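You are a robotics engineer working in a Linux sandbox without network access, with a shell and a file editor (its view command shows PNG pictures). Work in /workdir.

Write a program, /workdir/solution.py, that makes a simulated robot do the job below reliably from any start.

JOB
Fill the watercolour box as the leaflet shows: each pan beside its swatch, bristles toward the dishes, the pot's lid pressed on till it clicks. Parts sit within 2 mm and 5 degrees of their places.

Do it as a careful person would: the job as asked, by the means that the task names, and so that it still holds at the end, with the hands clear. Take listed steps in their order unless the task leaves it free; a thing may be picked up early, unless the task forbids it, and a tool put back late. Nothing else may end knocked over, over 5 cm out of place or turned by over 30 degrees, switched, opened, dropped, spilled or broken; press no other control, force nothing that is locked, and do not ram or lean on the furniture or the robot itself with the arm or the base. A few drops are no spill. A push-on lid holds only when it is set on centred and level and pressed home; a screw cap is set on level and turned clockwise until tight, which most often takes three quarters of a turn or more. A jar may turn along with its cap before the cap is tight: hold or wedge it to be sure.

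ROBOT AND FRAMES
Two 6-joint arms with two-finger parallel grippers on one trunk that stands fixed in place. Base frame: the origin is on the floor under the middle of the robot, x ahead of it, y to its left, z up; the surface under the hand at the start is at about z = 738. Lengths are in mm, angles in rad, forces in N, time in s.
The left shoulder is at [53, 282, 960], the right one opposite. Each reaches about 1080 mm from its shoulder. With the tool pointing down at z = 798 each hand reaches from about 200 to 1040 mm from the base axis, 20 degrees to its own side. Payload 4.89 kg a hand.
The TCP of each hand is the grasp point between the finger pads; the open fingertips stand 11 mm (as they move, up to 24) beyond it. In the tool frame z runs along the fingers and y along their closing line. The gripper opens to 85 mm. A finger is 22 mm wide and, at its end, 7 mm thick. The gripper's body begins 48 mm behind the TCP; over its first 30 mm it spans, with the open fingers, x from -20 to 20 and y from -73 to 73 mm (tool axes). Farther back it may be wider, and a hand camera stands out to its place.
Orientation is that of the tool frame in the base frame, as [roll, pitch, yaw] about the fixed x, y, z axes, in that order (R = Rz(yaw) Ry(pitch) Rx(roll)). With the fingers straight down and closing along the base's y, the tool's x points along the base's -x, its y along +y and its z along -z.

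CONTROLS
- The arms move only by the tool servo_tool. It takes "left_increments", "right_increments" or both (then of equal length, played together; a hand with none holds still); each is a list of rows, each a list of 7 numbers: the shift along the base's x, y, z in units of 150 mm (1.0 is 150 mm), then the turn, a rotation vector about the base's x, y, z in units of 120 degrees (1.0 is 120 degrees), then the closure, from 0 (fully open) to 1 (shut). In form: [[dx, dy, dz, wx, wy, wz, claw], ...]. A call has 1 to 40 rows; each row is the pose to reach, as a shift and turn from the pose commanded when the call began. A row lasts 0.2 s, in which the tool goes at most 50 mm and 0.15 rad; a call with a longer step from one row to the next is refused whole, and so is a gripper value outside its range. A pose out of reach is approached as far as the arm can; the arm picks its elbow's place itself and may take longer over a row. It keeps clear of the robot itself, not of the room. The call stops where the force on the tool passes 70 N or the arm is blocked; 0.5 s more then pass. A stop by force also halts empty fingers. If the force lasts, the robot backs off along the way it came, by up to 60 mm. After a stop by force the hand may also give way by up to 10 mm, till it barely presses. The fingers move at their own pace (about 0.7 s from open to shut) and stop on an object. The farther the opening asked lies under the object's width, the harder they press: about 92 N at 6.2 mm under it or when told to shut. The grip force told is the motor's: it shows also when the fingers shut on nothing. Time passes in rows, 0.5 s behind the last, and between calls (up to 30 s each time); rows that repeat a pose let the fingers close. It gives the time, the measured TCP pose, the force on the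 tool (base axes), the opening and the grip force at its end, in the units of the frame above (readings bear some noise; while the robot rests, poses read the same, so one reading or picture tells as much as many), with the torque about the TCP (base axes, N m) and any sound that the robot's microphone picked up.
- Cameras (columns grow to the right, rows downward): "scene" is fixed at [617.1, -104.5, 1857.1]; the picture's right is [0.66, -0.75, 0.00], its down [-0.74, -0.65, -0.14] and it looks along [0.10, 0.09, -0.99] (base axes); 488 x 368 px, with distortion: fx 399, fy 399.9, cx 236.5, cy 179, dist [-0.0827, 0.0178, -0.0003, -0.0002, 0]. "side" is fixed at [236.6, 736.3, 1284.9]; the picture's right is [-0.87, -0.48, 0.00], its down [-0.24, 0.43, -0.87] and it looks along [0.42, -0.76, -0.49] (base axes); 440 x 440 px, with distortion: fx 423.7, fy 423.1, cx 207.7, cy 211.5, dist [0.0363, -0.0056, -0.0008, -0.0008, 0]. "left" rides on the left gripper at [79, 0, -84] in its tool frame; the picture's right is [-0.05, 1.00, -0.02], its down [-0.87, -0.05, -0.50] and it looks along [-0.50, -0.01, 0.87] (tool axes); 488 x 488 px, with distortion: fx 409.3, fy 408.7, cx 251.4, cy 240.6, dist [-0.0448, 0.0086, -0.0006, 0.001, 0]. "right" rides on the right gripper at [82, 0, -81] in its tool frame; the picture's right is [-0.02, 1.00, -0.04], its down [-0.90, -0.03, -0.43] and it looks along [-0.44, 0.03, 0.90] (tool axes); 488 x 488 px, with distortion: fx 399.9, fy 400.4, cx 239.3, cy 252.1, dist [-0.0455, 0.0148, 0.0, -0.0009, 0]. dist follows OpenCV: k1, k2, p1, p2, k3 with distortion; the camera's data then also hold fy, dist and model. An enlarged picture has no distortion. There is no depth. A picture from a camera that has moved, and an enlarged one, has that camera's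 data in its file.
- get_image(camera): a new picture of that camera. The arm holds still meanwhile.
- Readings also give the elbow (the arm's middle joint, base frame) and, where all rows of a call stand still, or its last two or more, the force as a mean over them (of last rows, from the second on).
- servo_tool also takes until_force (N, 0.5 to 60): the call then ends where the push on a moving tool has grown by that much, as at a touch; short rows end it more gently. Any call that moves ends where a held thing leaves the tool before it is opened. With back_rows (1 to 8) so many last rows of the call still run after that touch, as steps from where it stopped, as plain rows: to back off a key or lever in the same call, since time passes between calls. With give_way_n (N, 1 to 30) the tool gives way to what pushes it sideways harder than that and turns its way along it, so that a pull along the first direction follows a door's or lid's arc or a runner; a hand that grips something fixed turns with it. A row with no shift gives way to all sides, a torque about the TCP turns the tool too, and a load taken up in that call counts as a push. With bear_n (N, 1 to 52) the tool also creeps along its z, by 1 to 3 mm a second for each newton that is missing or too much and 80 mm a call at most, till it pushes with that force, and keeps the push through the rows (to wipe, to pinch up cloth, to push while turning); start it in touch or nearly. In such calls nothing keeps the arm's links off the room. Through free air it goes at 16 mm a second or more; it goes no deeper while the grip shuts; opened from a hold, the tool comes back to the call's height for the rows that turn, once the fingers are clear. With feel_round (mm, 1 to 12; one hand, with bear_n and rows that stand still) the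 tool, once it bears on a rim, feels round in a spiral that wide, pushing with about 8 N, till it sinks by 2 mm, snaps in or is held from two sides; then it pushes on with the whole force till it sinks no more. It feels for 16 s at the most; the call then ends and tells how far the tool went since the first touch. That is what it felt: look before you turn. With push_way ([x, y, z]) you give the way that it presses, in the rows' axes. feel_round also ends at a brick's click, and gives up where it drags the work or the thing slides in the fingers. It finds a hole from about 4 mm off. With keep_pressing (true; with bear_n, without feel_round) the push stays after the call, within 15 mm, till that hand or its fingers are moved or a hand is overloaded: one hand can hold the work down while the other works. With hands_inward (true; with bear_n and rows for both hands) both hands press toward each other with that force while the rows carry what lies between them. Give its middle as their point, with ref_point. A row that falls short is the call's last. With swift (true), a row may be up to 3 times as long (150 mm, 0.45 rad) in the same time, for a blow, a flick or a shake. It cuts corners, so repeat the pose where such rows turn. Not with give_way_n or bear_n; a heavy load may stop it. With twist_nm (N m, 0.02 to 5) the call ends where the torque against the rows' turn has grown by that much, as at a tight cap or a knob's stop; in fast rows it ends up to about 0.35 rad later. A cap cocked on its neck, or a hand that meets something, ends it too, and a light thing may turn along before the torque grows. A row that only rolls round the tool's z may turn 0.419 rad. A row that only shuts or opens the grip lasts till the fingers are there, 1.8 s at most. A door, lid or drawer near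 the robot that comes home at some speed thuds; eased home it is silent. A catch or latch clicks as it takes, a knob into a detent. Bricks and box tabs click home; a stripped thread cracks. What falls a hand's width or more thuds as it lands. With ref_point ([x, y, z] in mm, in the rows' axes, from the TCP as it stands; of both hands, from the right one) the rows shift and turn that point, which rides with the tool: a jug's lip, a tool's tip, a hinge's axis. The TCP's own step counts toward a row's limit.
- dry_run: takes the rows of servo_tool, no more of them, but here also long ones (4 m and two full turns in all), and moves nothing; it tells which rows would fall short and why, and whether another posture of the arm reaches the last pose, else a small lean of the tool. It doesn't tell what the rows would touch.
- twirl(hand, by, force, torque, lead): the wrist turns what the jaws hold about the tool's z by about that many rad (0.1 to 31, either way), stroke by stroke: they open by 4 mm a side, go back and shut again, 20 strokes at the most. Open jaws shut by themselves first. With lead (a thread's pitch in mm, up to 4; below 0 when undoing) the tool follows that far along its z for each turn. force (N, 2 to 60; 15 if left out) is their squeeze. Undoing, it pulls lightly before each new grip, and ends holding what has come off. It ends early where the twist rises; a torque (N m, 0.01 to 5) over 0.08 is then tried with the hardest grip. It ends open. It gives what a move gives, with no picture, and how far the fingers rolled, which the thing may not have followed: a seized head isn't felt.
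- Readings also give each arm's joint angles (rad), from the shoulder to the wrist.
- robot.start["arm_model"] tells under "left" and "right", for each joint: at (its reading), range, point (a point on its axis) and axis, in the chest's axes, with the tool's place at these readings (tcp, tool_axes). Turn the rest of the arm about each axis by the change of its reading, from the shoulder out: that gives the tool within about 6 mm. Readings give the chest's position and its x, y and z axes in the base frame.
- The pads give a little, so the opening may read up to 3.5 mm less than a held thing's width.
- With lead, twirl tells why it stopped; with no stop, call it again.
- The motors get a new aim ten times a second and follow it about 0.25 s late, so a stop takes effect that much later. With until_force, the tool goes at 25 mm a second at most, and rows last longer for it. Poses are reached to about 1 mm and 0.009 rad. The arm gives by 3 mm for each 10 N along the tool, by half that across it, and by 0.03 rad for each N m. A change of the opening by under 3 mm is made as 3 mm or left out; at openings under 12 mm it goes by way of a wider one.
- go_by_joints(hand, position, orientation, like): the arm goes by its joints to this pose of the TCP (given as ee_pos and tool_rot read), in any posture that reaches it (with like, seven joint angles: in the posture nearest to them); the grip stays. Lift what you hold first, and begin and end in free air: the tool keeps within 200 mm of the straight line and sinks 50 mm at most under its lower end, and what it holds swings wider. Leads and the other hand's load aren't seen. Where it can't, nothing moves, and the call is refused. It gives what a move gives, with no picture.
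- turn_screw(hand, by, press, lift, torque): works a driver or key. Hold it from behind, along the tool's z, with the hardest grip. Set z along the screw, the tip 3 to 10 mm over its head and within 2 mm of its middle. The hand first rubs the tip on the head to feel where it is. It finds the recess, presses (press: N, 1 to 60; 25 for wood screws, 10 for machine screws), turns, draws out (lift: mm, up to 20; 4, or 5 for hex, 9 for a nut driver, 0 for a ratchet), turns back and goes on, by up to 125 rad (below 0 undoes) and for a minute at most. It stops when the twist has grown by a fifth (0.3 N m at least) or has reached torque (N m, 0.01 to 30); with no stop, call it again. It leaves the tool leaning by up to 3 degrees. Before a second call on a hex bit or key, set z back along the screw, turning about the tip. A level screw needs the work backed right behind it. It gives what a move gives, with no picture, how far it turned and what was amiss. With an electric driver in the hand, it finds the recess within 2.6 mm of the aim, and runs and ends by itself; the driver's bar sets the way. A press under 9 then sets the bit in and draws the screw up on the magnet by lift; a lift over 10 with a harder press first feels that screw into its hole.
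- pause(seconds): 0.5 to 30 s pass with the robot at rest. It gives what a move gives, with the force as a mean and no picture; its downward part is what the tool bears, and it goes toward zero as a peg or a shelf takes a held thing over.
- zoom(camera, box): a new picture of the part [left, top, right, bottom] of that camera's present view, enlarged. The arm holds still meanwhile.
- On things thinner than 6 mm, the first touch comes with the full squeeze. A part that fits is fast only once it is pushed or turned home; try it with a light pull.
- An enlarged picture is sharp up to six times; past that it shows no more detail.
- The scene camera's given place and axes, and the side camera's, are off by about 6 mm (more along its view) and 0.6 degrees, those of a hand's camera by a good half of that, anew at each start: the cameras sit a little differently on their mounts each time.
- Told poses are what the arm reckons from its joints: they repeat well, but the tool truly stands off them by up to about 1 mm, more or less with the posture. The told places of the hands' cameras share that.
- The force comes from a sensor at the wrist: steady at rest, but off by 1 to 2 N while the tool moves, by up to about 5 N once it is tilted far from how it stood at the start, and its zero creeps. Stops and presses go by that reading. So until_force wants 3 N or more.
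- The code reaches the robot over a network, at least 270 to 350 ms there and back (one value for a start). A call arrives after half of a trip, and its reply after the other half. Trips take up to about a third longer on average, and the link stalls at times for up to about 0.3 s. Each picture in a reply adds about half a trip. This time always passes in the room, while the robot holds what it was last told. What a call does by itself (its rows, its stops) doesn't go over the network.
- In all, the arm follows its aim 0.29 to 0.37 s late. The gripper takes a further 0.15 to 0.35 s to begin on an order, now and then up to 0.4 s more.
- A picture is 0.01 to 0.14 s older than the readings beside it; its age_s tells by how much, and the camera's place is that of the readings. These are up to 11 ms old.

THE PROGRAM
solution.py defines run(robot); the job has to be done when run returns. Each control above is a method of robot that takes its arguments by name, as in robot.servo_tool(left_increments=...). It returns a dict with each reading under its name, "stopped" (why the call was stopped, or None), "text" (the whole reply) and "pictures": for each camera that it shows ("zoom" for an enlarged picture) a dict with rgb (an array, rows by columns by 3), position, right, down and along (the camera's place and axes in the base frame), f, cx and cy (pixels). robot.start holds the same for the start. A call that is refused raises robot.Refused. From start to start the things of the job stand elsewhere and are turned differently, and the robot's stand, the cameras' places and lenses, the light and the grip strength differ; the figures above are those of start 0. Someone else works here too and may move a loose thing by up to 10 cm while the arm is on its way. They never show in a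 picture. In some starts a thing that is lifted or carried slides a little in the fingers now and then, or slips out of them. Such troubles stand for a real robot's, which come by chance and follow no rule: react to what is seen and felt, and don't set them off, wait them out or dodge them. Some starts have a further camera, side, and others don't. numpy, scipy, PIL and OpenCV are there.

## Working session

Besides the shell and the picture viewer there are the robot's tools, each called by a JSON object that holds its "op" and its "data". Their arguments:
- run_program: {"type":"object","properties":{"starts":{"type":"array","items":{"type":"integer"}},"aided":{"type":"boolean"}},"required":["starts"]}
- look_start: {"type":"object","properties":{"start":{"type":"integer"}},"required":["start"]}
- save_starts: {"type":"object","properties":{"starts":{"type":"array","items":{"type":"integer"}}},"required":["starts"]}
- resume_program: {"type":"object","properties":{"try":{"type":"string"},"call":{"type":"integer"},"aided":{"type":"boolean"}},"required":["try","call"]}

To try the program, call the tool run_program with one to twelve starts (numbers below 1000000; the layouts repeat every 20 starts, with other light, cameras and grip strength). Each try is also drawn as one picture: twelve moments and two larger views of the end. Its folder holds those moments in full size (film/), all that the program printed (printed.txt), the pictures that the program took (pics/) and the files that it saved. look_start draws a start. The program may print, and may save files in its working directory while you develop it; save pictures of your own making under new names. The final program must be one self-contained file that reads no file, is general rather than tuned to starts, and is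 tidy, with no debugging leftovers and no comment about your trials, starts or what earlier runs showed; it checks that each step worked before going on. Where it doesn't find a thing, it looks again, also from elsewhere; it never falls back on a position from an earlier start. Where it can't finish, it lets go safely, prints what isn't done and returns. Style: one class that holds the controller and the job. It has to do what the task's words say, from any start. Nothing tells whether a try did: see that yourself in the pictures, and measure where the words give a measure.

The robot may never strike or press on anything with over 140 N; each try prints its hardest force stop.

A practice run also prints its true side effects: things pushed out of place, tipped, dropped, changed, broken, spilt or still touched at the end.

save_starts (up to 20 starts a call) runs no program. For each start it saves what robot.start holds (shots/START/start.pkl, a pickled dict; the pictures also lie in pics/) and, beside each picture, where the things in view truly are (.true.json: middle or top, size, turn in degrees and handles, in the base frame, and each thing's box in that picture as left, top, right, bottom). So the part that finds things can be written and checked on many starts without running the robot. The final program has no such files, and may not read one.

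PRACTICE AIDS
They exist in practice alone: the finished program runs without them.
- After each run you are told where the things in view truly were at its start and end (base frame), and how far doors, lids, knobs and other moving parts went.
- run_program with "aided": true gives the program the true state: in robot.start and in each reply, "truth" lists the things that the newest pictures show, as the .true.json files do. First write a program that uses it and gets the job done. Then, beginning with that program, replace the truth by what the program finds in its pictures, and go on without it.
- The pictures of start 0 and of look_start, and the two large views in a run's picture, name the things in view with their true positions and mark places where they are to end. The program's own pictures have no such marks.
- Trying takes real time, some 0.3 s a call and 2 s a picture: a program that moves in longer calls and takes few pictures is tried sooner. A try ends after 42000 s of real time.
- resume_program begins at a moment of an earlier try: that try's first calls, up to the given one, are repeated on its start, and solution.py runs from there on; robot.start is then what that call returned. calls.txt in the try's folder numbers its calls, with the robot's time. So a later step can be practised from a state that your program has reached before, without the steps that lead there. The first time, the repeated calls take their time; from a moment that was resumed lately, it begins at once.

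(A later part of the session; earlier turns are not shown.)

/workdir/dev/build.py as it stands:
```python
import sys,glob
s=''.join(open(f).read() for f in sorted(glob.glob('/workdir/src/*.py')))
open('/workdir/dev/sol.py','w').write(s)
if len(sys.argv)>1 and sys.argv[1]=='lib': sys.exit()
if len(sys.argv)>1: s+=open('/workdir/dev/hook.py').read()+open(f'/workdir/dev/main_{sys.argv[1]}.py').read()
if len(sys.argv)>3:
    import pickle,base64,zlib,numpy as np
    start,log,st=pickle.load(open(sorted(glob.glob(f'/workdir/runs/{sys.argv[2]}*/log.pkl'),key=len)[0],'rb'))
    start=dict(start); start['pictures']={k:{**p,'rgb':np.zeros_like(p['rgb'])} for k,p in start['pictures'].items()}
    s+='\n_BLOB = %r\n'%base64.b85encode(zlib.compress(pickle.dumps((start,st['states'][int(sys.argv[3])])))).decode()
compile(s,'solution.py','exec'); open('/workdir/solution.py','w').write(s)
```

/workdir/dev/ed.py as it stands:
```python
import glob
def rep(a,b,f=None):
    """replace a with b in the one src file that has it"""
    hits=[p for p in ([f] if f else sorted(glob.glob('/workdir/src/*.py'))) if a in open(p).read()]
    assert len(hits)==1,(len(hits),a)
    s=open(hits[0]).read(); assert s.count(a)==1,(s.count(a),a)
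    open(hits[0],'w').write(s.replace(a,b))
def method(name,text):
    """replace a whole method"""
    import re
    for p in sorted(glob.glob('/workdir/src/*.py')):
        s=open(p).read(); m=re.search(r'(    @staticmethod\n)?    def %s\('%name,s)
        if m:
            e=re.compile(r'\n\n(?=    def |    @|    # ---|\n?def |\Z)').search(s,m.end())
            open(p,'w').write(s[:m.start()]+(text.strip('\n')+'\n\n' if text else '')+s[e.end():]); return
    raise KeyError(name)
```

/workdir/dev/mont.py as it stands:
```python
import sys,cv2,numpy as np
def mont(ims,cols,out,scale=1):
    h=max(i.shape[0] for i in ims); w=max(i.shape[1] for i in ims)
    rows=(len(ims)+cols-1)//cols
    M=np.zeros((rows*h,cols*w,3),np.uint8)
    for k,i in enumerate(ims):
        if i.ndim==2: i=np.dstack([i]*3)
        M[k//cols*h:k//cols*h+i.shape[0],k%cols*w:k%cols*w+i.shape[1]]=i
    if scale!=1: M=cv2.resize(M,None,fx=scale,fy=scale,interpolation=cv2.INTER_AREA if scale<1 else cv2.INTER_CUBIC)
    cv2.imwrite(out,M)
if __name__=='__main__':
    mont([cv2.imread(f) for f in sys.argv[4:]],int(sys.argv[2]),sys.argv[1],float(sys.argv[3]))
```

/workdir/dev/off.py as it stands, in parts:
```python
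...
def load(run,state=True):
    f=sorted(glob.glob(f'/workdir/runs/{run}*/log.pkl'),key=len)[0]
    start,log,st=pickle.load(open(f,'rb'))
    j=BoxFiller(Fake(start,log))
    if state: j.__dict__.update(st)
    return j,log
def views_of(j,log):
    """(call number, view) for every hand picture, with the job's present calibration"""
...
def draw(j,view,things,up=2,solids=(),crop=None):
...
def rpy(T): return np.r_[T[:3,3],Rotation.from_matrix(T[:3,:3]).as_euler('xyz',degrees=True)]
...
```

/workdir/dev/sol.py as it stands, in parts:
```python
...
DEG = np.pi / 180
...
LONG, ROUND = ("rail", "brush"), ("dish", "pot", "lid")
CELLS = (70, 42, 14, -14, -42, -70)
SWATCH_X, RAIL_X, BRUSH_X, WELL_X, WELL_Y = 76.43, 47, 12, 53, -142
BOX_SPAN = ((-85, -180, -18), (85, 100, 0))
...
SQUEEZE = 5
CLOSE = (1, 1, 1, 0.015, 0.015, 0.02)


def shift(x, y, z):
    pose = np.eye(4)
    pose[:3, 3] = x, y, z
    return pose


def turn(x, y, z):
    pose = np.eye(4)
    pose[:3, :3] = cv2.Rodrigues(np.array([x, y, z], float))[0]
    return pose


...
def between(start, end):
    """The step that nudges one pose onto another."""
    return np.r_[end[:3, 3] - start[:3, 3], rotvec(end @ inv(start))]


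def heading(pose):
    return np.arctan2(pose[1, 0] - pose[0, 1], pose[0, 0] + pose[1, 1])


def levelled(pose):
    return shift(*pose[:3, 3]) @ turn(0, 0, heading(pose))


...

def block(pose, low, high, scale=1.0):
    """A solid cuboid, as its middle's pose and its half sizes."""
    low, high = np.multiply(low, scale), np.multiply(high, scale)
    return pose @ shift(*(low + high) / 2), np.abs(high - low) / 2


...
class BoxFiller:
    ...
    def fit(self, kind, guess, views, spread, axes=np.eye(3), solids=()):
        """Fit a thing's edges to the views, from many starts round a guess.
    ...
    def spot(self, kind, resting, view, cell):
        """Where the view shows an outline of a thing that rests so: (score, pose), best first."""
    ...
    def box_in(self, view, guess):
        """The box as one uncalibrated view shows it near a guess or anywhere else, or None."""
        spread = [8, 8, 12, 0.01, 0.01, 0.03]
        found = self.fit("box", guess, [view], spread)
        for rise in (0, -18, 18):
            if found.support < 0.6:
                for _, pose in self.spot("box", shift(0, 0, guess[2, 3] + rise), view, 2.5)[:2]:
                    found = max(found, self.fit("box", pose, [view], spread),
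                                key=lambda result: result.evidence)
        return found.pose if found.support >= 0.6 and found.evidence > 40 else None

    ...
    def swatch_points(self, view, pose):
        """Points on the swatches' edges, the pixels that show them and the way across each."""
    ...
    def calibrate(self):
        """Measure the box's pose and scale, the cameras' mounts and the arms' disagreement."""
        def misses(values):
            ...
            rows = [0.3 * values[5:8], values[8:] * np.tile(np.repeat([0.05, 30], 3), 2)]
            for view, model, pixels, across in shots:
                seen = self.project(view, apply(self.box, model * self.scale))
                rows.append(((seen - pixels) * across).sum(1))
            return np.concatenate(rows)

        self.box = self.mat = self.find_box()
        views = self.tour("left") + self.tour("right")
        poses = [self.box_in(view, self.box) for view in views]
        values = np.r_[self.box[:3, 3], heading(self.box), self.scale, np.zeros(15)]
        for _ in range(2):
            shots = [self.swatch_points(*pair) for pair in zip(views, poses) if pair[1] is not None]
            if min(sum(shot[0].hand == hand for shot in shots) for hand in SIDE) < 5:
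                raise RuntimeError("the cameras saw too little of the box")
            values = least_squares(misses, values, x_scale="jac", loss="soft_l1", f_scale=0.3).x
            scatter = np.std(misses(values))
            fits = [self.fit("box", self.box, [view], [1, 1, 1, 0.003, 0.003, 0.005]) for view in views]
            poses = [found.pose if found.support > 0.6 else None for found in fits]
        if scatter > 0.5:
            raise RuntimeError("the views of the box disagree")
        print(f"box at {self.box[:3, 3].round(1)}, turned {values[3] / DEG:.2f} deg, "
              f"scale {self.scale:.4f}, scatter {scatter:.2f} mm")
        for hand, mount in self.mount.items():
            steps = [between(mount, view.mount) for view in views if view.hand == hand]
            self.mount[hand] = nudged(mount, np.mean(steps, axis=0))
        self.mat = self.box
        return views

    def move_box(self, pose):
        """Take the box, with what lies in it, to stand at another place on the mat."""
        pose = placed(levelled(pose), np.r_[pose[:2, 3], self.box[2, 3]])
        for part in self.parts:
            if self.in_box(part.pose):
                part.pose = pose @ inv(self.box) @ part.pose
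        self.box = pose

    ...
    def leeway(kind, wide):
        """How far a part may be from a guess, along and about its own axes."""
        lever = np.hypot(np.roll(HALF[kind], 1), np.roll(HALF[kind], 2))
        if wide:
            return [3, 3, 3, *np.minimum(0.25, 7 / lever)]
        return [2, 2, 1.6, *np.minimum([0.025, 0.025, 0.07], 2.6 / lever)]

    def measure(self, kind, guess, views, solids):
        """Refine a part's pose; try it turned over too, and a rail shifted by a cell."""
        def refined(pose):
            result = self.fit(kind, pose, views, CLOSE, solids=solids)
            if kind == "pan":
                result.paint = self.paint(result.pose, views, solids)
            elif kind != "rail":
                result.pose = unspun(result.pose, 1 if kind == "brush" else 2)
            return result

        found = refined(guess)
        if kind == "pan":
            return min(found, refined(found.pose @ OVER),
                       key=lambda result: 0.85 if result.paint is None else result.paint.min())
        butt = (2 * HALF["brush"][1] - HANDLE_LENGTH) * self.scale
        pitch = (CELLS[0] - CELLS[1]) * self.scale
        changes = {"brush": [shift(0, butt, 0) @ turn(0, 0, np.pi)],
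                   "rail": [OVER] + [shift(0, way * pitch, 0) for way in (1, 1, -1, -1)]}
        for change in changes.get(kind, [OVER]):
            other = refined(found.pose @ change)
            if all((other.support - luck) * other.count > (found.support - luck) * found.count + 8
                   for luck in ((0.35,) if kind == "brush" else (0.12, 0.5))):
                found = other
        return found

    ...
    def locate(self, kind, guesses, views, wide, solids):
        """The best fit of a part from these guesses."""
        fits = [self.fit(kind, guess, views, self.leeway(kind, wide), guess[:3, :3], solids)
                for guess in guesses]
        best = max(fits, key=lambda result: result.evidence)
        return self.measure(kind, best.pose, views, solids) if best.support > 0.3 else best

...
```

View /workdir/v/a.png

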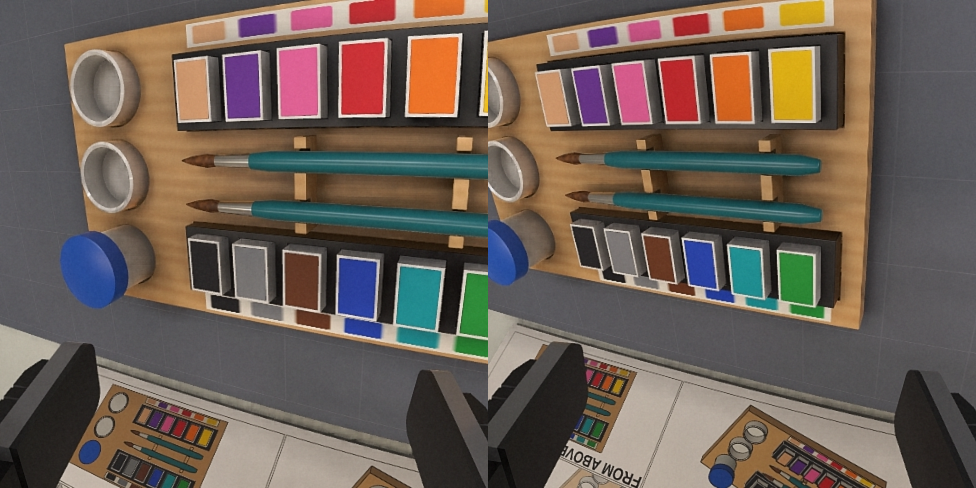

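```bash
cd /workdir && python - <<'E'
import sys; sys.path.insert(0,'dev')
from ed import *
rep("for rise in (0, -18, 18):","for rise in (0, -7, 7, -14, 14):")
E
cat > /tmp/e11.py <<'E'
import sys; sys.path.insert(0,'/workdir/dev')
from off import *
o=[]
for r in sorted(glob.glob('runs/01[24]_*')):
    j,log=load(r[5:]); M=j.mat; s=j.scale; j,log=load(r[5:],False)
    V=views_of(j,log[:12])[0]; p=j.box_in(V,shift(500,300,765))
    o.append(f'{r[14:]}:z{M[2,3]:.0f} s{s:.2f} '+('None' if p is None else str(int(norm(between(p,M)*[1,1,0,0,0,57])))))
print('; '.join(o))
E
python /tmp/e11.py; python dev/build.py drop
```

```text
1:z763 s0.96 9; 10:z758 s0.99 None; 5:z758 s0.99 7; 1:z764 s0.97 9; 11:z763 s1.00 6; 14:z764 s0.93 None; 15:z758 s0.98 9; 16:z771 s0.94 1; 2:z765 s0.99 None; 3:z774 s0.99 2; 34:z764 s0.93 5; 4:z773 s0.99 None; 9:z774 s0.98 None
```

```bash
cd /workdir && cat > /tmp/e11.py <<'E'
import sys; sys.path.insert(0,'/workdir/dev')
from off import *
ims=[]
for r in ('012_start10','014_start2','014_start14','014_start4'):
    j,log=load(r); M=j.mat; s=j.scale; j,log=load(r,False)
    V=views_of(j,log[:12])[0]
    f=j.fit('box',M,[V],[8,8,12,.01,.01,.03]); print(r,V.call,round(f.support,2),f.count,rpy(f.pose).round(1))
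    for dz in (-14,-7,0,7,14): print('  ',[(round(float(s),2),int(norm(between(p,M)*[1,1,0,0,0,57]))) for s,p in j.spot('box',shift(0,0,765+dz),V,2.5)[:2]],end='')
    print(); ims.append(draw(j,V,[('box',f.pose)],1))
mont(ims,4,'v/a.png',.6)
E
python /tmp/e11.py
```

```text
012_start10 5 0.74 111 [772.   37.7 772.3  -0.1  -0.    3.1]
   [(-0.12, 273), (-0.13, 264)]   [(-0.05, 264), (-0.06, 275)]   [(-0.06, 278), (-0.09, 263)]   [(-0.08, 281), (-0.15, 235)]   [(-0.1, 284), (-0.1, 230)]
014_start2 5 0.75 39 [635.7  75.9 764.6  -0.    0.   -2.4]
   [(0.08, 269), (0.08, 269)]   [(-0.0, 277), (-0.0, 266)]   [(0.03, 279), (0.03, 267)]   [(0.02, 282), (0.02, 274)]   [(-0.04, 260), (-0.06, 257)]
014_start14 5 0.52 391 [796.  -20.  756.3  -0.3  -0.1   3.9]
   [(0.25, 10), (0.12, 192)]   [(0.29, 5), (0.15, 193)]   [(0.11, 0), (0.06, 27)]   [(-0.01, 233), (-0.02, 203)]   [(0.01, 198), (-0.01, 14)]
014_start4 5 0.99 20 [652.8 156.8 773.5   0.    0.    3.9]
   [(-0.03, 264), (-0.06, 268)]   [(-0.12, 268), (-0.18, 288)]   [(-0.13, 267)]   []   []
```

View /workdir/v/a.png

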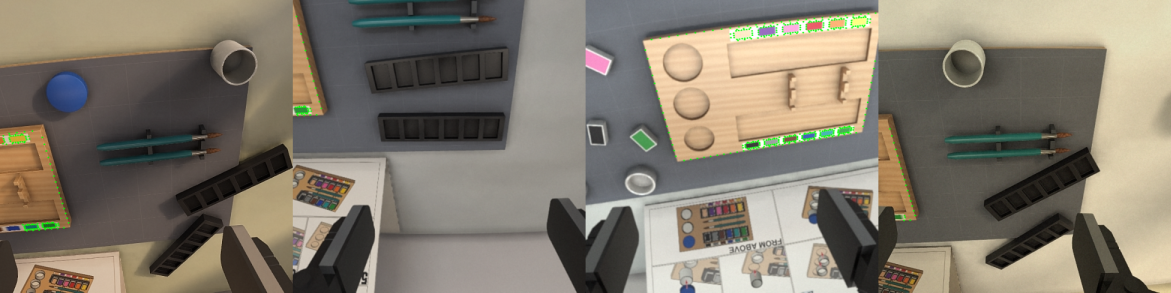

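```bash
cd /workdir && python - <<'E'
import sys; sys.path.insert(0,'dev')
from ed import *
method('box_in','''
    def likeliest_box(self, pose, views):
        """The best fit of the box among the poses in which its rows of swatches look the same."""
        guesses = [pose @ shift(0, cells * PITCH * self.scale, 0) @ turn(0, 0, yaw)
                   for cells in (0, 1, -1) for yaw in (0, np.pi)]
        return strongest(self.fit("box", guess, views, [1, 1, 0.2, 0, 0, 0.003]) for guess in guesses)

    def box_in(self, view, guess):
        """The box as one uncalibrated view shows it near a guess or anywhere else, or None."""
        guesses = [guess] + [pose for rise in (0, -7, 7, -14, 14) for _, pose
                             in self.spot("box", shift(0, 0, guess[2, 3] + rise), view, 2.5)[:1]]
        found = strongest(self.fit("box", pose, [view], ROUGH) for pose in guesses)
        found = self.likeliest_box(found.pose, [view])
        return found.pose if found.support > 0.45 and found.evidence > 40 else None
''')
rep('''        poses = [self.box_in(view, self.box) for view in views]
        values = np.r_[self.box[:3, 3], heading(self.box), self.scale, np.zeros(15)]
        for _ in range(2):
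            shots = [self.swatch_points(*pair) for pair in zip(views, poses) if pair[1] is not None]
''','''        values = np.r_[self.box[:3, 3], heading(self.box), self.scale, np.zeros(15)]
        for spread in (ROUGH, (1, 1, 1, 0.003, 0.003, 0.005)):
            fits = [self.fit("box", self.box, [view], spread) for view in views]
            shots = [self.swatch_points(view, found.pose) for view, found in zip(views, fits)
                     if found.support > 0.5]
''')
rep('''            scatter = np.std(misses(values))
            fits = [self.fit("box", self.box, [view], [1, 1, 1, 0.003, 0.003, 0.005]) for view in views]
            poses = [found.pose if found.support > 0.6 else None for found in fits]
''','''            scatter = np.std(misses(values))
''')
rep('''        print(f"box at {self.box[:3, 3].round(1)}, turned {values[3] / DEG:.2f} deg, "
''','''        self.move_box(self.likeliest_box(self.box, views).pose)
        print(f"box at {self.box[:3, 3].round(1)}, turned {heading(self.box) / DEG:.2f} deg, "
''')
rep('''CLOSE = (1, 1, 1, 0.015, 0.015, 0.02)
''','''# How far off a close and a rough guess of a pose may be, along and about its axes.
CLOSE, ROUGH = (1, 1, 1, 0.015, 0.015, 0.02), (8, 8, 12, 0.01, 0.01, 0.03)
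''')
rep('''CELLS = (70, 42, 14, -14, -42, -70)
''','''CELLS, PITCH = (70, 42, 14, -14, -42, -70), 28
''')
rep('''        pitch = (CELLS[0] - CELLS[1]) * self.scale
''','')
rep('way * pitch, 0)','way * PITCH * self.scale, 0)')
rep('''def block(pose, low''','''def strongest(fits):
    return max(fits, key=lambda result: result.evidence)


def block(pose, low''')
rep('''        fits = [self.fit(kind, guess, views, self.leeway(kind, wide), guess[:3, :3], solids)
                for guess in guesses]
        best = max(fits, key=lambda result: result.evidence)
''','''        best = strongest(self.fit(kind, guess, views, self.leeway(kind, wide), guess[:3, :3], solids)
                         for guess in guesses)
''')
E
cat > /tmp/e11.py <<'E'
import os; os.environ['OMP_NUM_THREADS']=os.environ['OPENBLAS_NUM_THREADS']='1'
import sys; sys.path.insert(0,'/workdir/dev')
from off import *
sol.print=lambda *a:None
def one(r):
    j,log=load(r[5:]); M=j.mat; s=j.scale; c=min(j.states); j,log=load(r[5:],False)
    V=views_of(j,log[:c]); k=max(i for i,v in enumerate(V) if abs(abs(rpy(v.tool)[5])-180)>40); V=V[:k+1]
    for i,v in enumerate(V):
        p=j.box_in(v,M@shift(5,10,0)@turn(0,0,3.1))
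        if p is not None: break
    T=V[i+1:]; j.find_box=lambda:levelled(p); j.tour=lambda h:[v for v in T if v.hand==h]; j.calibrate()
    return f'{r[14:]}: view {i} off {norm(between(p,M)*[1,1,0,0,0,57]):.0f} cal {norm(between(j.box,M)*[1,1,1,0,0,57]):.2f} {j.scale-s:.4f}'
from multiprocessing import Pool
print('; '.join(Pool(2).map(one,sorted(glob.glob('runs/01[24]_*')),1)))
E
timeout 550 python /tmp/e11.py; python dev/build.py drop
```

```text
1: view 0 off 9 cal 0.04 0.0000; 10: view 1 off 9 cal 0.02 -0.0000; 5: view 0 off 8 cal 0.05 0.0000; 1: view 0 off 9 cal 0.03 0.0000; 11: view 0 off 7 cal 0.01 0.0000; 14: view 0 off 6 cal 0.07 0.0001; 15: view 0 off 9 cal 0.08 0.0035; 16: view 0 off 1 cal 0.02 -0.0000; 2: view 4 off 12 cal 0.01 0.0000; 3: view 0 off 3 cal 0.06 0.0000; 34: view 0 off 5 cal 0.01 0.0000; 4: view 1 off 13 cal 0.12 0.0019; 9: view 0 off 3 cal 0.13 -0.0012
```

{"op": "run_program", "data": {"starts": [1,2,3,4,9,14,16,34], "aided": true}}

```text
start 1: the program ran to its end; ended at 210 s after 119 calls; force stops 0; side effects: none; picture: runs/015_start1/film.png
truly, at the start (base frame, mm): pan rail middle [952.0, 240.0, 753.0], turned -110.0 degrees; pan rail middle [838.0, 187.0, 753.0], turned 77.0 degrees; blue paint pan middle [801.0, -310.0, 754.0], turned 134.0 degrees; red paint pan middle [656.0, -227.0, 754.0], turned -39.0 degrees; black paint pan middle [718.0, -423.0, 754.0], turned -48.0 degrees; beige paint pan middle [709.0, -522.0, 744.0], turned 105.0 degrees; yellow paint pan middle [680.0, -317.0, 754.0], turned 118.0 degrees; teal paint pan middle [654.0, -385.0, 754.0], turned -16.0 degrees; pink paint pan middle [852.0, -418.0, 754.0], turned -83.0 degrees; brown paint pan middle [740.0, -455.0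, 754.0], turned 42.0 degrees; green paint pan middle [754.0, -270.0, 754.0], turned 149.0 degrees; grey paint pan middle [741.0, -336.0, 754.0], turned 89.0 degrees; orange paint pan middle [819.0, -471.0, 754.0], turned -16.0 degrees; purple paint pan middle [801.0, -364.0, 754.0], turned 19.0 degrees; paint dish middle [881.0, -318.0, 756.0], turned -8.0 degrees; paint dish middle [916.0, -418.0, 756.0], turned -175.0 degrees
truly, at the end (base frame, mm): pan rail middle [952.0, 240.0, 753.0], turned -110.0 degrees; pan rail middle [838.0, 187.0, 753.0], turned 77.0 degrees; blue paint pan middle [801.0, -310.0, 754.0], turned 134.0 degrees; red paint pan middle [656.0, -227.0, 754.0], turned -39.0 degrees; black paint pan middle [718.0, -423.0, 754.0], turned -48.0 degrees; beige paint pan middle [709.0, -522.0, 744.0], turned 105.0 degrees; yellow paint pan middle [680.0, -317.0, 754.0], turned 118.0 degrees; teal paint pan middle [654.0, -385.0, 754.0], turned -16.0 degrees; pink paint pan middle [852.0, -418.0, 754.0], turned -83.0 degrees; brown paint pan middle [740.0, -455.0, 754.0], turned 42.0 degrees; green paint pan middle [754.0, -270.0, 754.0], turned 149.0 degrees; grey paint pan middle [741.0, -336.0, 754.0], turned 89.0 degrees; orange paint pan middle [819.0, -471.0, 754.0], turned -16.0 degrees; purple paint pan middle [801.0, -364.0, 754.0], turned 19.0 degrees; paint dish middle [881.0, -318.0, 756.0], turned -8.0 degrees; paint dish middle [916.0, -418.0, 756.0], turned -175.0 degrees
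target in self.targets(seat)))
                                                                ~~~~~~~~~~~~^^^^^^
  File "solution.py", line 1392, in targets
    play = self.offset(seat.base.part, seat.base) * [0.5, 0.5, 0] if seat.base else 0
           ~~~~~~~~~~~^^^^^^^^^^^^^^^^^^^^^^^^^^^
  File "solution.py", line 1388, in offset
    return apply(inv(self.box), part.pose[:3, 3]) - seat.place
                                ^^^^^^^^^
AttributeError: 'NoneType' object has no attribute 'pose'

#119 t=209 FAIL advance 'NoneType' object has no attribute 'pose' cpu 80 calls 119 t 208.9

start 2: the program ran to its end; ended at 224 s after 129 calls; force stops 0; side effects: none; picture: runs/015_start2/film.png
truly, at the start (base frame, mm): pan rail middle [761.0, 330.0, 755.0], turned 87.0 degrees; pan rail middle [679.0, 329.0, 755.0], turned 92.0 degrees; blue paint pan middle [456.0, -104.0, 751.0], turned 103.0 degrees; red paint pan middle [484.0, -273.0, 756.0], turned 156.0 degrees; black paint pan middle [601.0, -138.0, 756.0], turned -8.0 degrees; beige paint pan middle [437.0, -319.0, 748.0], turned -166.0 degrees; yellow paint pan middle [673.0, -220.0, 756.0], turned -122.0 degrees; teal paint pan middle [552.0, -262.0, 756.0], turned 86.0 degrees; pink paint pan middle [592.0, -291.0, 756.0], turned 119.0 degrees; brown paint pan middle [629.0, -339.0, 756.0], turned -1.0 degrees; green paint pan middle [647.0, -156.0, 756.0], turned -93.0 degrees; grey paint pan middle [593.0, -216.0, 756.0], turned -13.0 degrees; orange paint pan middle [660.0, -269.0, 756.0], turned 111.0 degrees; purple paint pan middle [481.0, -201.0, 756.0], turned -16.0 degrees; paint dish middle [751.0, -151.0, 758.0], turned 31.0 degrees; paint dish middle [746.0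, -229.0, 758.0], turned -104.0 degrees
truly, at the end (base frame, mm): pan rail middle [761.0, 330.0, 755.0], turned 87.0 degrees; pan rail middle [679.0, 329.0, 755.0], turned 92.0 degrees; blue paint pan middle [456.0, -104.0, 751.0], turned 103.0 degrees; red paint pan middle [484.0, -273.0, 756.0], turned 156.0 degrees; black paint pan middle [601.0, -138.0, 756.0], turned -8.0 degrees; beige paint pan middle [437.0, -319.0, 748.0], turned -166.0 degrees; yellow paint pan middle [673.0, -220.0, 756.0], turned -122.0 degrees; teal paint pan middle [552.0, -262.0, 756.0], turned 86.0 degrees; pink paint pan middle [592.0, -291.0, 756.0], turned 119.0 degrees; brown paint pan middle [629.0, -339.0, 756.0], turned -1.0 degrees; green paint pan middle [647.0, -156.0, 756.0], turned -93.0 degrees; grey paint pan middle [593.0, -216.0, 756.0], turned -13.0 degrees; orange paint pan middle [660.0, -269.0, 756.0], turned 111.0 degrees; purple paint pan middle [481.0, -201.0, 756.0], turned -16.0 degrees; paint dish middle [751.0, -151.0, 758.0], turned 31.0 degrees; paint dish middle [746.0, -229.0, 758.0], turned -104.0 degrees
target in self.targets(seat)))
                                                                ~~~~~~~~~~~~^^^^^^
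  File "solution.py", line 1392, in targets
    play = self.offset(seat.base.part, seat.base) * [0.5, 0.5, 0] if seat.base else 0
           ~~~~~~~~~~~^^^^^^^^^^^^^^^^^^^^^^^^^^^
  File "solution.py", line 1388, in offset
    return apply(inv(self.box), part.pose[:3, 3]) - seat.place
                                ^^^^^^^^^
AttributeError: 'NoneType' object has no attribute 'pose'

#129 t=224 FAIL advance 'NoneType' object has no attribute 'pose' cpu 151 calls 129 t 223.6

start 3: the program ran to its end; ended at 211 s after 119 calls; force stops 0; side effects: none; picture: runs/015_start3/film.png
truly, at the start (base frame, mm): pan rail middle [793.0, 374.0, 763.0], turned 104.0 degrees; pan rail middle [691.0, 371.0, 763.0], turned 111.0 degrees; blue paint pan middle [545.0, -178.0, 754.0], turned -97.0 degrees; red paint pan middle [558.0, -247.0, 754.0], turned 163.0 degrees; black paint pan middle [560.0, -370.0, 754.0], turned -151.0 degrees; beige paint pan middle [772.0, -267.0, 764.0], turned 13.0 degrees; yellow paint pan middle [748.0, -228.0, 764.0], turned -48.0 degrees; teal paint pan middle [616.0, -394.0, 764.0], turned -30.0 degrees; pink paint pan middle [707.0, -262.0, 764.0], turned 112.0 degrees; brown paint pan middle [753.0, -314.0, 764.0], turned 70.0 degrees; green paint pan middle [702.0, -313.0, 764.0], turned -56.0 degrees; grey paint pan middle [673.0, -227.0, 764.0], turned -116.0 degrees; orange paint pan middle [715.0, -376.0, 764.0], turned 135.0 degrees; purple paint pan middle [734.0, -434.0, 756.0], turned 73.0 degrees; paint dish middle [850.0, -201.0, 766.0], turned 172.0 degrees; paint dish middle [855.0, -289.0, 766.0], turned -175.0 degrees
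truly, at the end (base frame, mm): pan rail middle [793.0, 374.0, 763.0], turned 104.0 degrees; pan rail middle [691.0, 371.0, 763.0], turned 111.0 degrees; blue paint pan middle [545.0, -178.0, 754.0], turned -97.0 degrees; red paint pan middle [558.0, -247.0, 754.0], turned 163.0 degrees; black paint pan middle [560.0, -370.0, 754.0], turned -151.0 degrees; beige paint pan middle [772.0, -267.0, 764.0], turned 13.0 degrees; yellow paint pan middle [748.0, -228.0, 764.0], turned -48.0 degrees; teal paint pan middle [616.0, -394.0, 764.0], turned -30.0 degrees; pink paint pan middle [707.0, -262.0, 764.0], turned 112.0 degrees; brown paint pan middle [753.0, -314.0, 764.0], turned 70.0 degrees; green paint pan middle [702.0, -313.0, 764.0], turned -56.0 degrees; grey paint pan middle [673.0, -227.0, 764.0], turned -116.0 degrees; orange paint pan middle [715.0, -376.0, 764.0], turned 135.0 degrees; purple paint pan middle [734.0, -434.0, 756.0], turned 73.0 degrees; paint dish middle [850.0, -201.0, 766.0], turned 172.0 degrees; paint dish middle [855.0, -289.0, 766.0], turned -175.0 degrees
target in self.targets(seat)))
                                                                ~~~~~~~~~~~~^^^^^^
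  File "solution.py", line 1392, in targets
    play = self.offset(seat.base.part, seat.base) * [0.5, 0.5, 0] if seat.base else 0
           ~~~~~~~~~~~^^^^^^^^^^^^^^^^^^^^^^^^^^^
  File "solution.py", line 1388, in offset
    return apply(inv(self.box), part.pose[:3, 3]) - seat.place
                                ^^^^^^^^^
AttributeError: 'NoneType' object has no attribute 'pose'

#119 t=210 FAIL advance 'NoneType' object has no attribute 'pose' cpu 90 calls 119 t 210.0

start 4: the program ran to its end; ended at 231 s after 129 calls; force stops 0; side effects: none; picture: runs/015_start4/film.png
truly, at the start (base frame, mm): pan rail middle [803.0, 438.0, 761.0], turned -42.0 degrees; pan rail middle [671.0, 446.0, 762.0], turned -55.0 degrees; blue paint pan middle [649.0, -145.0, 763.0], turned -27.0 degrees; red paint pan middle [498.0, -137.0, 758.0], turned 126.0 degrees; black paint pan middle [627.0, -264.0, 763.0], turned -132.0 degrees; beige paint pan middle [493.0, -250.0, 753.0], turned 61.0 degrees; yellow paint pan middle [685.0, -197.0, 763.0], turned -97.0 degrees; teal paint pan middle [587.0, -131.0, 763.0], turned 52.0 degrees; pink paint pan middle [610.0, -176.0, 763.0], turned 139.0 degrees; brown paint pan middle [632.0, -78.0, 763.0], turned 17.0 degrees; green paint pan middle [684.0, -51.0, 763.0], turned -31.0 degrees; grey paint pan middle [528.0, -43.0, 763.0], turned -98.0 degrees; orange paint pan middle [698.0, -135.0, 763.0], turned 103.0 degrees; purple paint pan middle [690.0, -258.0, 763.0], turned 58.0 degrees; paint dish middle [754.0, -117.0, 765.0], turned 176.0 degrees; paint dish middle [766.0, -189.0, 765.0], turned 100.0 degrees
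truly, at the end (base frame, mm): pan rail middle [803.0, 438.0, 761.0], turned -42.0 degrees; pan rail middle [671.0, 446.0, 762.0], turned -55.0 degrees; blue paint pan middle [649.0, -145.0, 763.0], turned -27.0 degrees; red paint pan middle [498.0, -137.0, 758.0], turned 126.0 degrees; black paint pan middle [627.0, -264.0, 763.0], turned -132.0 degrees; beige paint pan middle [493.0, -250.0, 753.0], turned 61.0 degrees; yellow paint pan middle [685.0, -197.0, 763.0], turned -97.0 degrees; teal paint pan middle [587.0, -131.0, 763.0], turned 52.0 degrees; pink paint pan middle [610.0, -176.0, 763.0], turned 139.0 degrees; brown paint pan middle [632.0, -78.0, 763.0], turned 17.0 degrees; green paint pan middle [684.0, -51.0, 763.0], turned -31.0 degrees; grey paint pan middle [528.0, -43.0, 763.0], turned -98.0 degrees; orange paint pan middle [698.0, -135.0, 763.0], turned 103.0 degrees; purple paint pan middle [690.0, -258.0, 763.0], turned 58.0 degrees; paint dish middle [754.0, -117.0, 765.0], turned 176.0 degrees; paint dish middle [766.0, -189.0, 765.0], turned 100.0 degrees
target in self.targets(seat)))
                                                                ~~~~~~~~~~~~^^^^^^
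  File "solution.py", line 1392, in targets
    play = self.offset(seat.base.part, seat.base) * [0.5, 0.5, 0] if seat.base else 0
           ~~~~~~~~~~~^^^^^^^^^^^^^^^^^^^^^^^^^^^
  File "solution.py", line 1388, in offset
    return apply(inv(self.box), part.pose[:3, 3]) - seat.place
                                ^^^^^^^^^
AttributeError: 'NoneType' object has no attribute 'pose'

#129 t=230 FAIL advance 'NoneType' object has no attribute 'pose' cpu 61 calls 129 t 230.1

start 9: the program ran to its end; ended at 218 s after 121 calls; force stops 0; side effects: none; picture: runs/015_start9/film.png
truly, at the start (base frame, mm): pan rail middle [846.0, 195.0, 763.0], turned -44.0 degrees; pan rail middle [721.0, 213.0, 763.0], turned 84.0 degrees; blue paint pan middle [454.0, -206.0, 754.0], turned 170.0 degrees; red paint pan middle [426.0, -337.0, 754.0], turned -161.0 degrees; black paint pan middle [465.0, -370.0, 754.0], turned 161.0 degrees; beige paint pan middle [603.0, -366.0, 764.0], turned -166.0 degrees; yellow paint pan middle [584.0, -243.0, 764.0], turned -117.0 degrees; teal paint pan middle [668.0, -437.0, 764.0], turned -138.0 degrees; pink paint pan middle [684.0, -262.0, 764.0], turned -46.0 degrees; brown paint pan middle [609.0, -305.0, 764.0], turned 175.0 degrees; green paint pan middle [680.0, -322.0, 764.0], turned -161.0 degrees; grey paint pan middle [574.0, -441.0, 764.0], turned 21.0 degrees; orange paint pan middle [654.0, -390.0, 764.0], turned -19.0 degrees; purple paint pan middle [528.0, -400.0, 764.0], turned 129.0 degrees; paint dish middle [732.0, -307.0, 766.0], turned -106.0 degrees; paint dish middle [743.0, -409.0, 766.0], turned 132.0 degrees
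truly, at the end (base frame, mm): pan rail middle [846.0, 195.0, 763.0], turned -44.0 degrees; pan rail middle [721.0, 213.0, 763.0], turned 84.0 degrees; blue paint pan middle [454.0, -206.0, 754.0], turned 170.0 degrees; red paint pan middle [426.0, -337.0, 754.0], turned -161.0 degrees; black paint pan middle [465.0, -370.0, 754.0], turned 161.0 degrees; beige paint pan middle [603.0, -366.0, 764.0], turned -166.0 degrees; yellow paint pan middle [584.0, -243.0, 764.0], turned -117.0 degrees; teal paint pan middle [668.0, -437.0, 764.0], turned -138.0 degrees; pink paint pan middle [684.0, -262.0, 764.0], turned -46.0 degrees; brown paint pan middle [609.0, -305.0, 764.0], turned 175.0 degrees; green paint pan middle [680.0, -322.0, 764.0], turned -161.0 degrees; grey paint pan middle [574.0, -441.0, 764.0], turned 21.0 degrees; orange paint pan middle [654.0, -390.0, 764.0], turned -19.0 degrees; purple paint pan middle [528.0, -400.0, 764.0], turned 129.0 degrees; paint dish middle [732.0, -307.0, 766.0], turned -106.0 degrees; paint dish middle [743.0, -409.0, 766.0], turned 132.0 degrees
target in self.targets(seat)))
                                                                ~~~~~~~~~~~~^^^^^^
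  File "solution.py", line 1392, in targets
    play = self.offset(seat.base.part, seat.base) * [0.5, 0.5, 0] if seat.base else 0
           ~~~~~~~~~~~^^^^^^^^^^^^^^^^^^^^^^^^^^^
  File "solution.py", line 1388, in offset
    return apply(inv(self.box), part.pose[:3, 3]) - seat.place
                                ^^^^^^^^^
AttributeError: 'NoneType' object has no attribute 'pose'

#121 t=217 FAIL advance 'NoneType' object has no attribute 'pose' cpu 96 calls 121 t 217.1

start 14: the program ran to its end; ended at 208 s after 119 calls; force stops 0; side effects: none; picture: runs/015_start14/film.png
truly, at the start (base frame, mm): pan rail middle [870.0, 221.0, 754.0], turned 89.0 degrees; pan rail middle [799.0, 220.0, 754.0], turned 87.0 degrees; blue paint pan middle [630.0, -236.0, 745.0], turned 163.0 degrees; red paint pan middle [650.0, -344.0, 750.0], turned -59.0 degrees; black paint pan middle [830.0, -280.0, 754.0], turned -100.0 degrees; beige paint pan middle [611.0, -426.0, 745.0], turned 78.0 degrees; yellow paint pan middle [802.0, -359.0, 754.0], turned 15.0 degrees; teal paint pan middle [757.0, -303.0, 754.0], turned -91.0 degrees; pink paint pan middle [740.0, -253.0, 754.0], turned 146.0 degrees; brown paint pan middle [774.0, -458.0, 747.0], turned -60.0 degrees; green paint pan middle [845.0, -224.0, 754.0], turned 121.0 degrees; grey paint pan middle [850.0, -347.0, 754.0], turned -50.0 degrees; orange paint pan middle [687.0, -375.0, 754.0], turned 69.0 degrees; purple paint pan middle [843.0, -452.0, 745.0], turned 27.0 degrees; paint dish middle [914.0, -245.0, 756.0], turned 147.0 degrees; paint dish middle [921.0, -350.0, 756.0], turned -17.0 degrees
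truly, at the end (base frame, mm): pan rail middle [870.0, 221.0, 754.0], turned 89.0 degrees; pan rail middle [799.0, 220.0, 754.0], turned 87.0 degrees; blue paint pan middle [630.0, -236.0, 745.0], turned 163.0 degrees; red paint pan middle [650.0, -344.0, 750.0], turned -59.0 degrees; black paint pan middle [830.0, -280.0, 754.0], turned -100.0 degrees; beige paint pan middle [611.0, -426.0, 745.0], turned 78.0 degrees; yellow paint pan middle [802.0, -359.0, 754.0], turned 15.0 degrees; teal paint pan middle [757.0, -303.0, 754.0], turned -91.0 degrees; pink paint pan middle [740.0, -253.0, 754.0], turned 146.0 degrees; brown paint pan middle [774.0, -458.0, 747.0], turned -60.0 degrees; green paint pan middle [845.0, -224.0, 754.0], turned 121.0 degrees; grey paint pan middle [850.0, -347.0, 754.0], turned -50.0 degrees; orange paint pan middle [687.0, -375.0, 754.0], turned 69.0 degrees; purple paint pan middle [843.0, -452.0, 745.0], turned 27.0 degrees; paint dish middle [914.0, -245.0, 756.0], turned 147.0 degrees; paint dish middle [921.0, -350.0, 756.0], turned -17.0 degrees
target in self.targets(seat)))
                                                                ~~~~~~~~~~~~^^^^^^
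  File "solution.py", line 1392, in targets
    play = self.offset(seat.base.part, seat.base) * [0.5, 0.5, 0] if seat.base else 0
           ~~~~~~~~~~~^^^^^^^^^^^^^^^^^^^^^^^^^^^
  File "solution.py", line 1388, in offset
    return apply(inv(self.box), part.pose[:3, 3]) - seat.place
                                ^^^^^^^^^
AttributeError: 'NoneType' object has no attribute 'pose'

#119 t=207 FAIL advance 'NoneType' object has no attribute 'pose' cpu 91 calls 119 t 207.1

start 16: the program ran to its end; ended at 211 s after 119 calls; force stops 0; side effects: none; picture: runs/015_start16/film.png
truly, at the start (base frame, mm): pan rail middle [970.0, 356.0, 757.0], turned -110.0 degrees; pan rail middle [843.0, 324.0, 760.0], turned 70.0 degrees; blue paint pan middle [582.0, -114.0, 752.0], turned -23.0 degrees; red paint pan middle [605.0, -198.0, 752.0], turned 18.0 degrees; black paint pan middle [680.0, -236.0, 761.0], turned 87.0 degrees; beige paint pan middle [610.0, -274.0, 752.0], turned -169.0 degrees; yellow paint pan middle [792.0, -258.0, 761.0], turned -22.0 degrees; teal paint pan middle [762.0, -202.0, 761.0], turned -130.0 degrees; pink paint pan middle [816.0, -202.0, 761.0], turned -151.0 degrees; brown paint pan middle [775.0, -305.0, 761.0], turned 100.0 degrees; green paint pan middle [832.0, -302.0, 761.0], turned 27.0 degrees; grey paint pan middle [806.0, -134.0, 761.0], turned -102.0 degrees; orange paint pan middle [750.0, -151.0, 761.0], turned -81.0 degrees; purple paint pan middle [738.0, -257.0, 761.0], turned 121.0 degrees; paint dish middle [898.0, -156.0, 763.0], turned 29.0 degrees; paint dish middle [880.0, -223.0, 763.0], turned 132.0 degrees
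truly, at the end (base frame, mm): pan rail middle [970.0, 356.0, 757.0], turned -110.0 degrees; pan rail middle [843.0, 324.0, 760.0], turned 70.0 degrees; blue paint pan middle [582.0, -114.0, 752.0], turned -23.0 degrees; red paint pan middle [605.0, -198.0, 752.0], turned 18.0 degrees; black paint pan middle [680.0, -236.0, 761.0], turned 87.0 degrees; beige paint pan middle [610.0, -274.0, 752.0], turned -169.0 degrees; yellow paint pan middle [792.0, -258.0, 761.0], turned -22.0 degrees; teal paint pan middle [762.0, -202.0, 761.0], turned -130.0 degrees; pink paint pan middle [816.0, -202.0, 761.0], turned -151.0 degrees; brown paint pan middle [775.0, -305.0, 761.0], turned 100.0 degrees; green paint pan middle [832.0, -302.0, 761.0], turned 27.0 degrees; grey paint pan middle [806.0, -134.0, 761.0], turned -102.0 degrees; orange paint pan middle [750.0, -151.0, 761.0], turned -81.0 degrees; purple paint pan middle [738.0, -257.0, 761.0], turned 121.0 degrees; paint dish middle [898.0, -156.0, 763.0], turned 29.0 degrees; paint dish middle [880.0, -223.0, 763.0], turned 132.0 degrees
target in self.targets(seat)))
                                                                ~~~~~~~~~~~~^^^^^^
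  File "solution.py", line 1392, in targets
    play = self.offset(seat.base.part, seat.base) * [0.5, 0.5, 0] if seat.base else 0
           ~~~~~~~~~~~^^^^^^^^^^^^^^^^^^^^^^^^^^^
  File "solution.py", line 1388, in offset
    return apply(inv(self.box), part.pose[:3, 3]) - seat.place
                                ^^^^^^^^^
AttributeError: 'NoneType' object has no attribute 'pose'

#119 t=210 FAIL advance 'NoneType' object has no attribute 'pose' cpu 64 calls 119 t 210.2

start 34: the program ran to its end; ended at 200 s after 119 calls; force stops 0; side effects: none; picture: runs/015_start34/film.png
truly, at the start (base frame, mm): pan rail middle [870.0, 221.0, 754.0], turned 89.0 degrees; pan rail middle [799.0, 220.0, 754.0], turned 87.0 degrees; blue paint pan middle [630.0, -236.0, 745.0], turned 163.0 degrees; red paint pan middle [650.0, -343.0, 750.0], turned -59.0 degrees; black paint pan middle [830.0, -280.0, 754.0], turned -100.0 degrees; beige paint pan middle [611.0, -426.0, 745.0], turned 78.0 degrees; yellow paint pan middle [802.0, -359.0, 754.0], turned 15.0 degrees; teal paint pan middle [757.0, -303.0, 754.0], turned -91.0 degrees; pink paint pan middle [740.0, -253.0, 754.0], turned 146.0 degrees; brown paint pan middle [770.0, -456.0, 747.0], turned -133.0 degrees; green paint pan middle [845.0, -224.0, 754.0], turned 121.0 degrees; grey paint pan middle [850.0, -347.0, 754.0], turned -50.0 degrees; orange paint pan middle [687.0, -375.0, 754.0], turned 69.0 degrees; purple paint pan middle [830.0, -455.0, 747.0], turned 60.0 degrees; paint dish middle [914.0, -245.0, 756.0], turned 147.0 degrees; paint dish middle [921.0, -350.0, 756.0], turned -17.0 degrees
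truly, at the end (base frame, mm): pan rail middle [870.0, 221.0, 754.0], turned 89.0 degrees; pan rail middle [799.0, 220.0, 754.0], turned 87.0 degrees; blue paint pan middle [630.0, -236.0, 745.0], turned 163.0 degrees; red paint pan middle [650.0, -343.0, 750.0], turned -59.0 degrees; black paint pan middle [830.0, -280.0, 754.0], turned -100.0 degrees; beige paint pan middle [611.0, -426.0, 745.0], turned 78.0 degrees; yellow paint pan middle [802.0, -359.0, 754.0], turned 15.0 degrees; teal paint pan middle [757.0, -303.0, 754.0], turned -91.0 degrees; pink paint pan middle [740.0, -253.0, 754.0], turned 146.0 degrees; brown paint pan middle [770.0, -456.0, 747.0], turned -133.0 degrees; green paint pan middle [845.0, -224.0, 754.0], turned 121.0 degrees; grey paint pan middle [850.0, -347.0, 754.0], turned -50.0 degrees; orange paint pan middle [687.0, -375.0, 754.0], turned 69.0 degrees; purple paint pan middle [830.0, -455.0, 747.0], turned 60.0 degrees; paint dish middle [914.0, -245.0, 756.0], turned 147.0 degrees; paint dish middle [921.0, -350.0, 756.0], turned -17.0 degrees
target in self.targets(seat)))
                                                                ~~~~~~~~~~~~^^^^^^
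  File "solution.py", line 1392, in targets
    play = self.offset(seat.base.part, seat.base) * [0.5, 0.5, 0] if seat.base else 0
           ~~~~~~~~~~~^^^^^^^^^^^^^^^^^^^^^^^^^^^
  File "solution.py", line 1388, in offset
    return apply(inv(self.box), part.pose[:3, 3]) - seat.place
                                ^^^^^^^^^
AttributeError: 'NoneType' object has no attribute 'pose'

#119 t=199 FAIL advance 'NoneType' object has no attribute 'pose' cpu 66 calls 119 t 199.2
```

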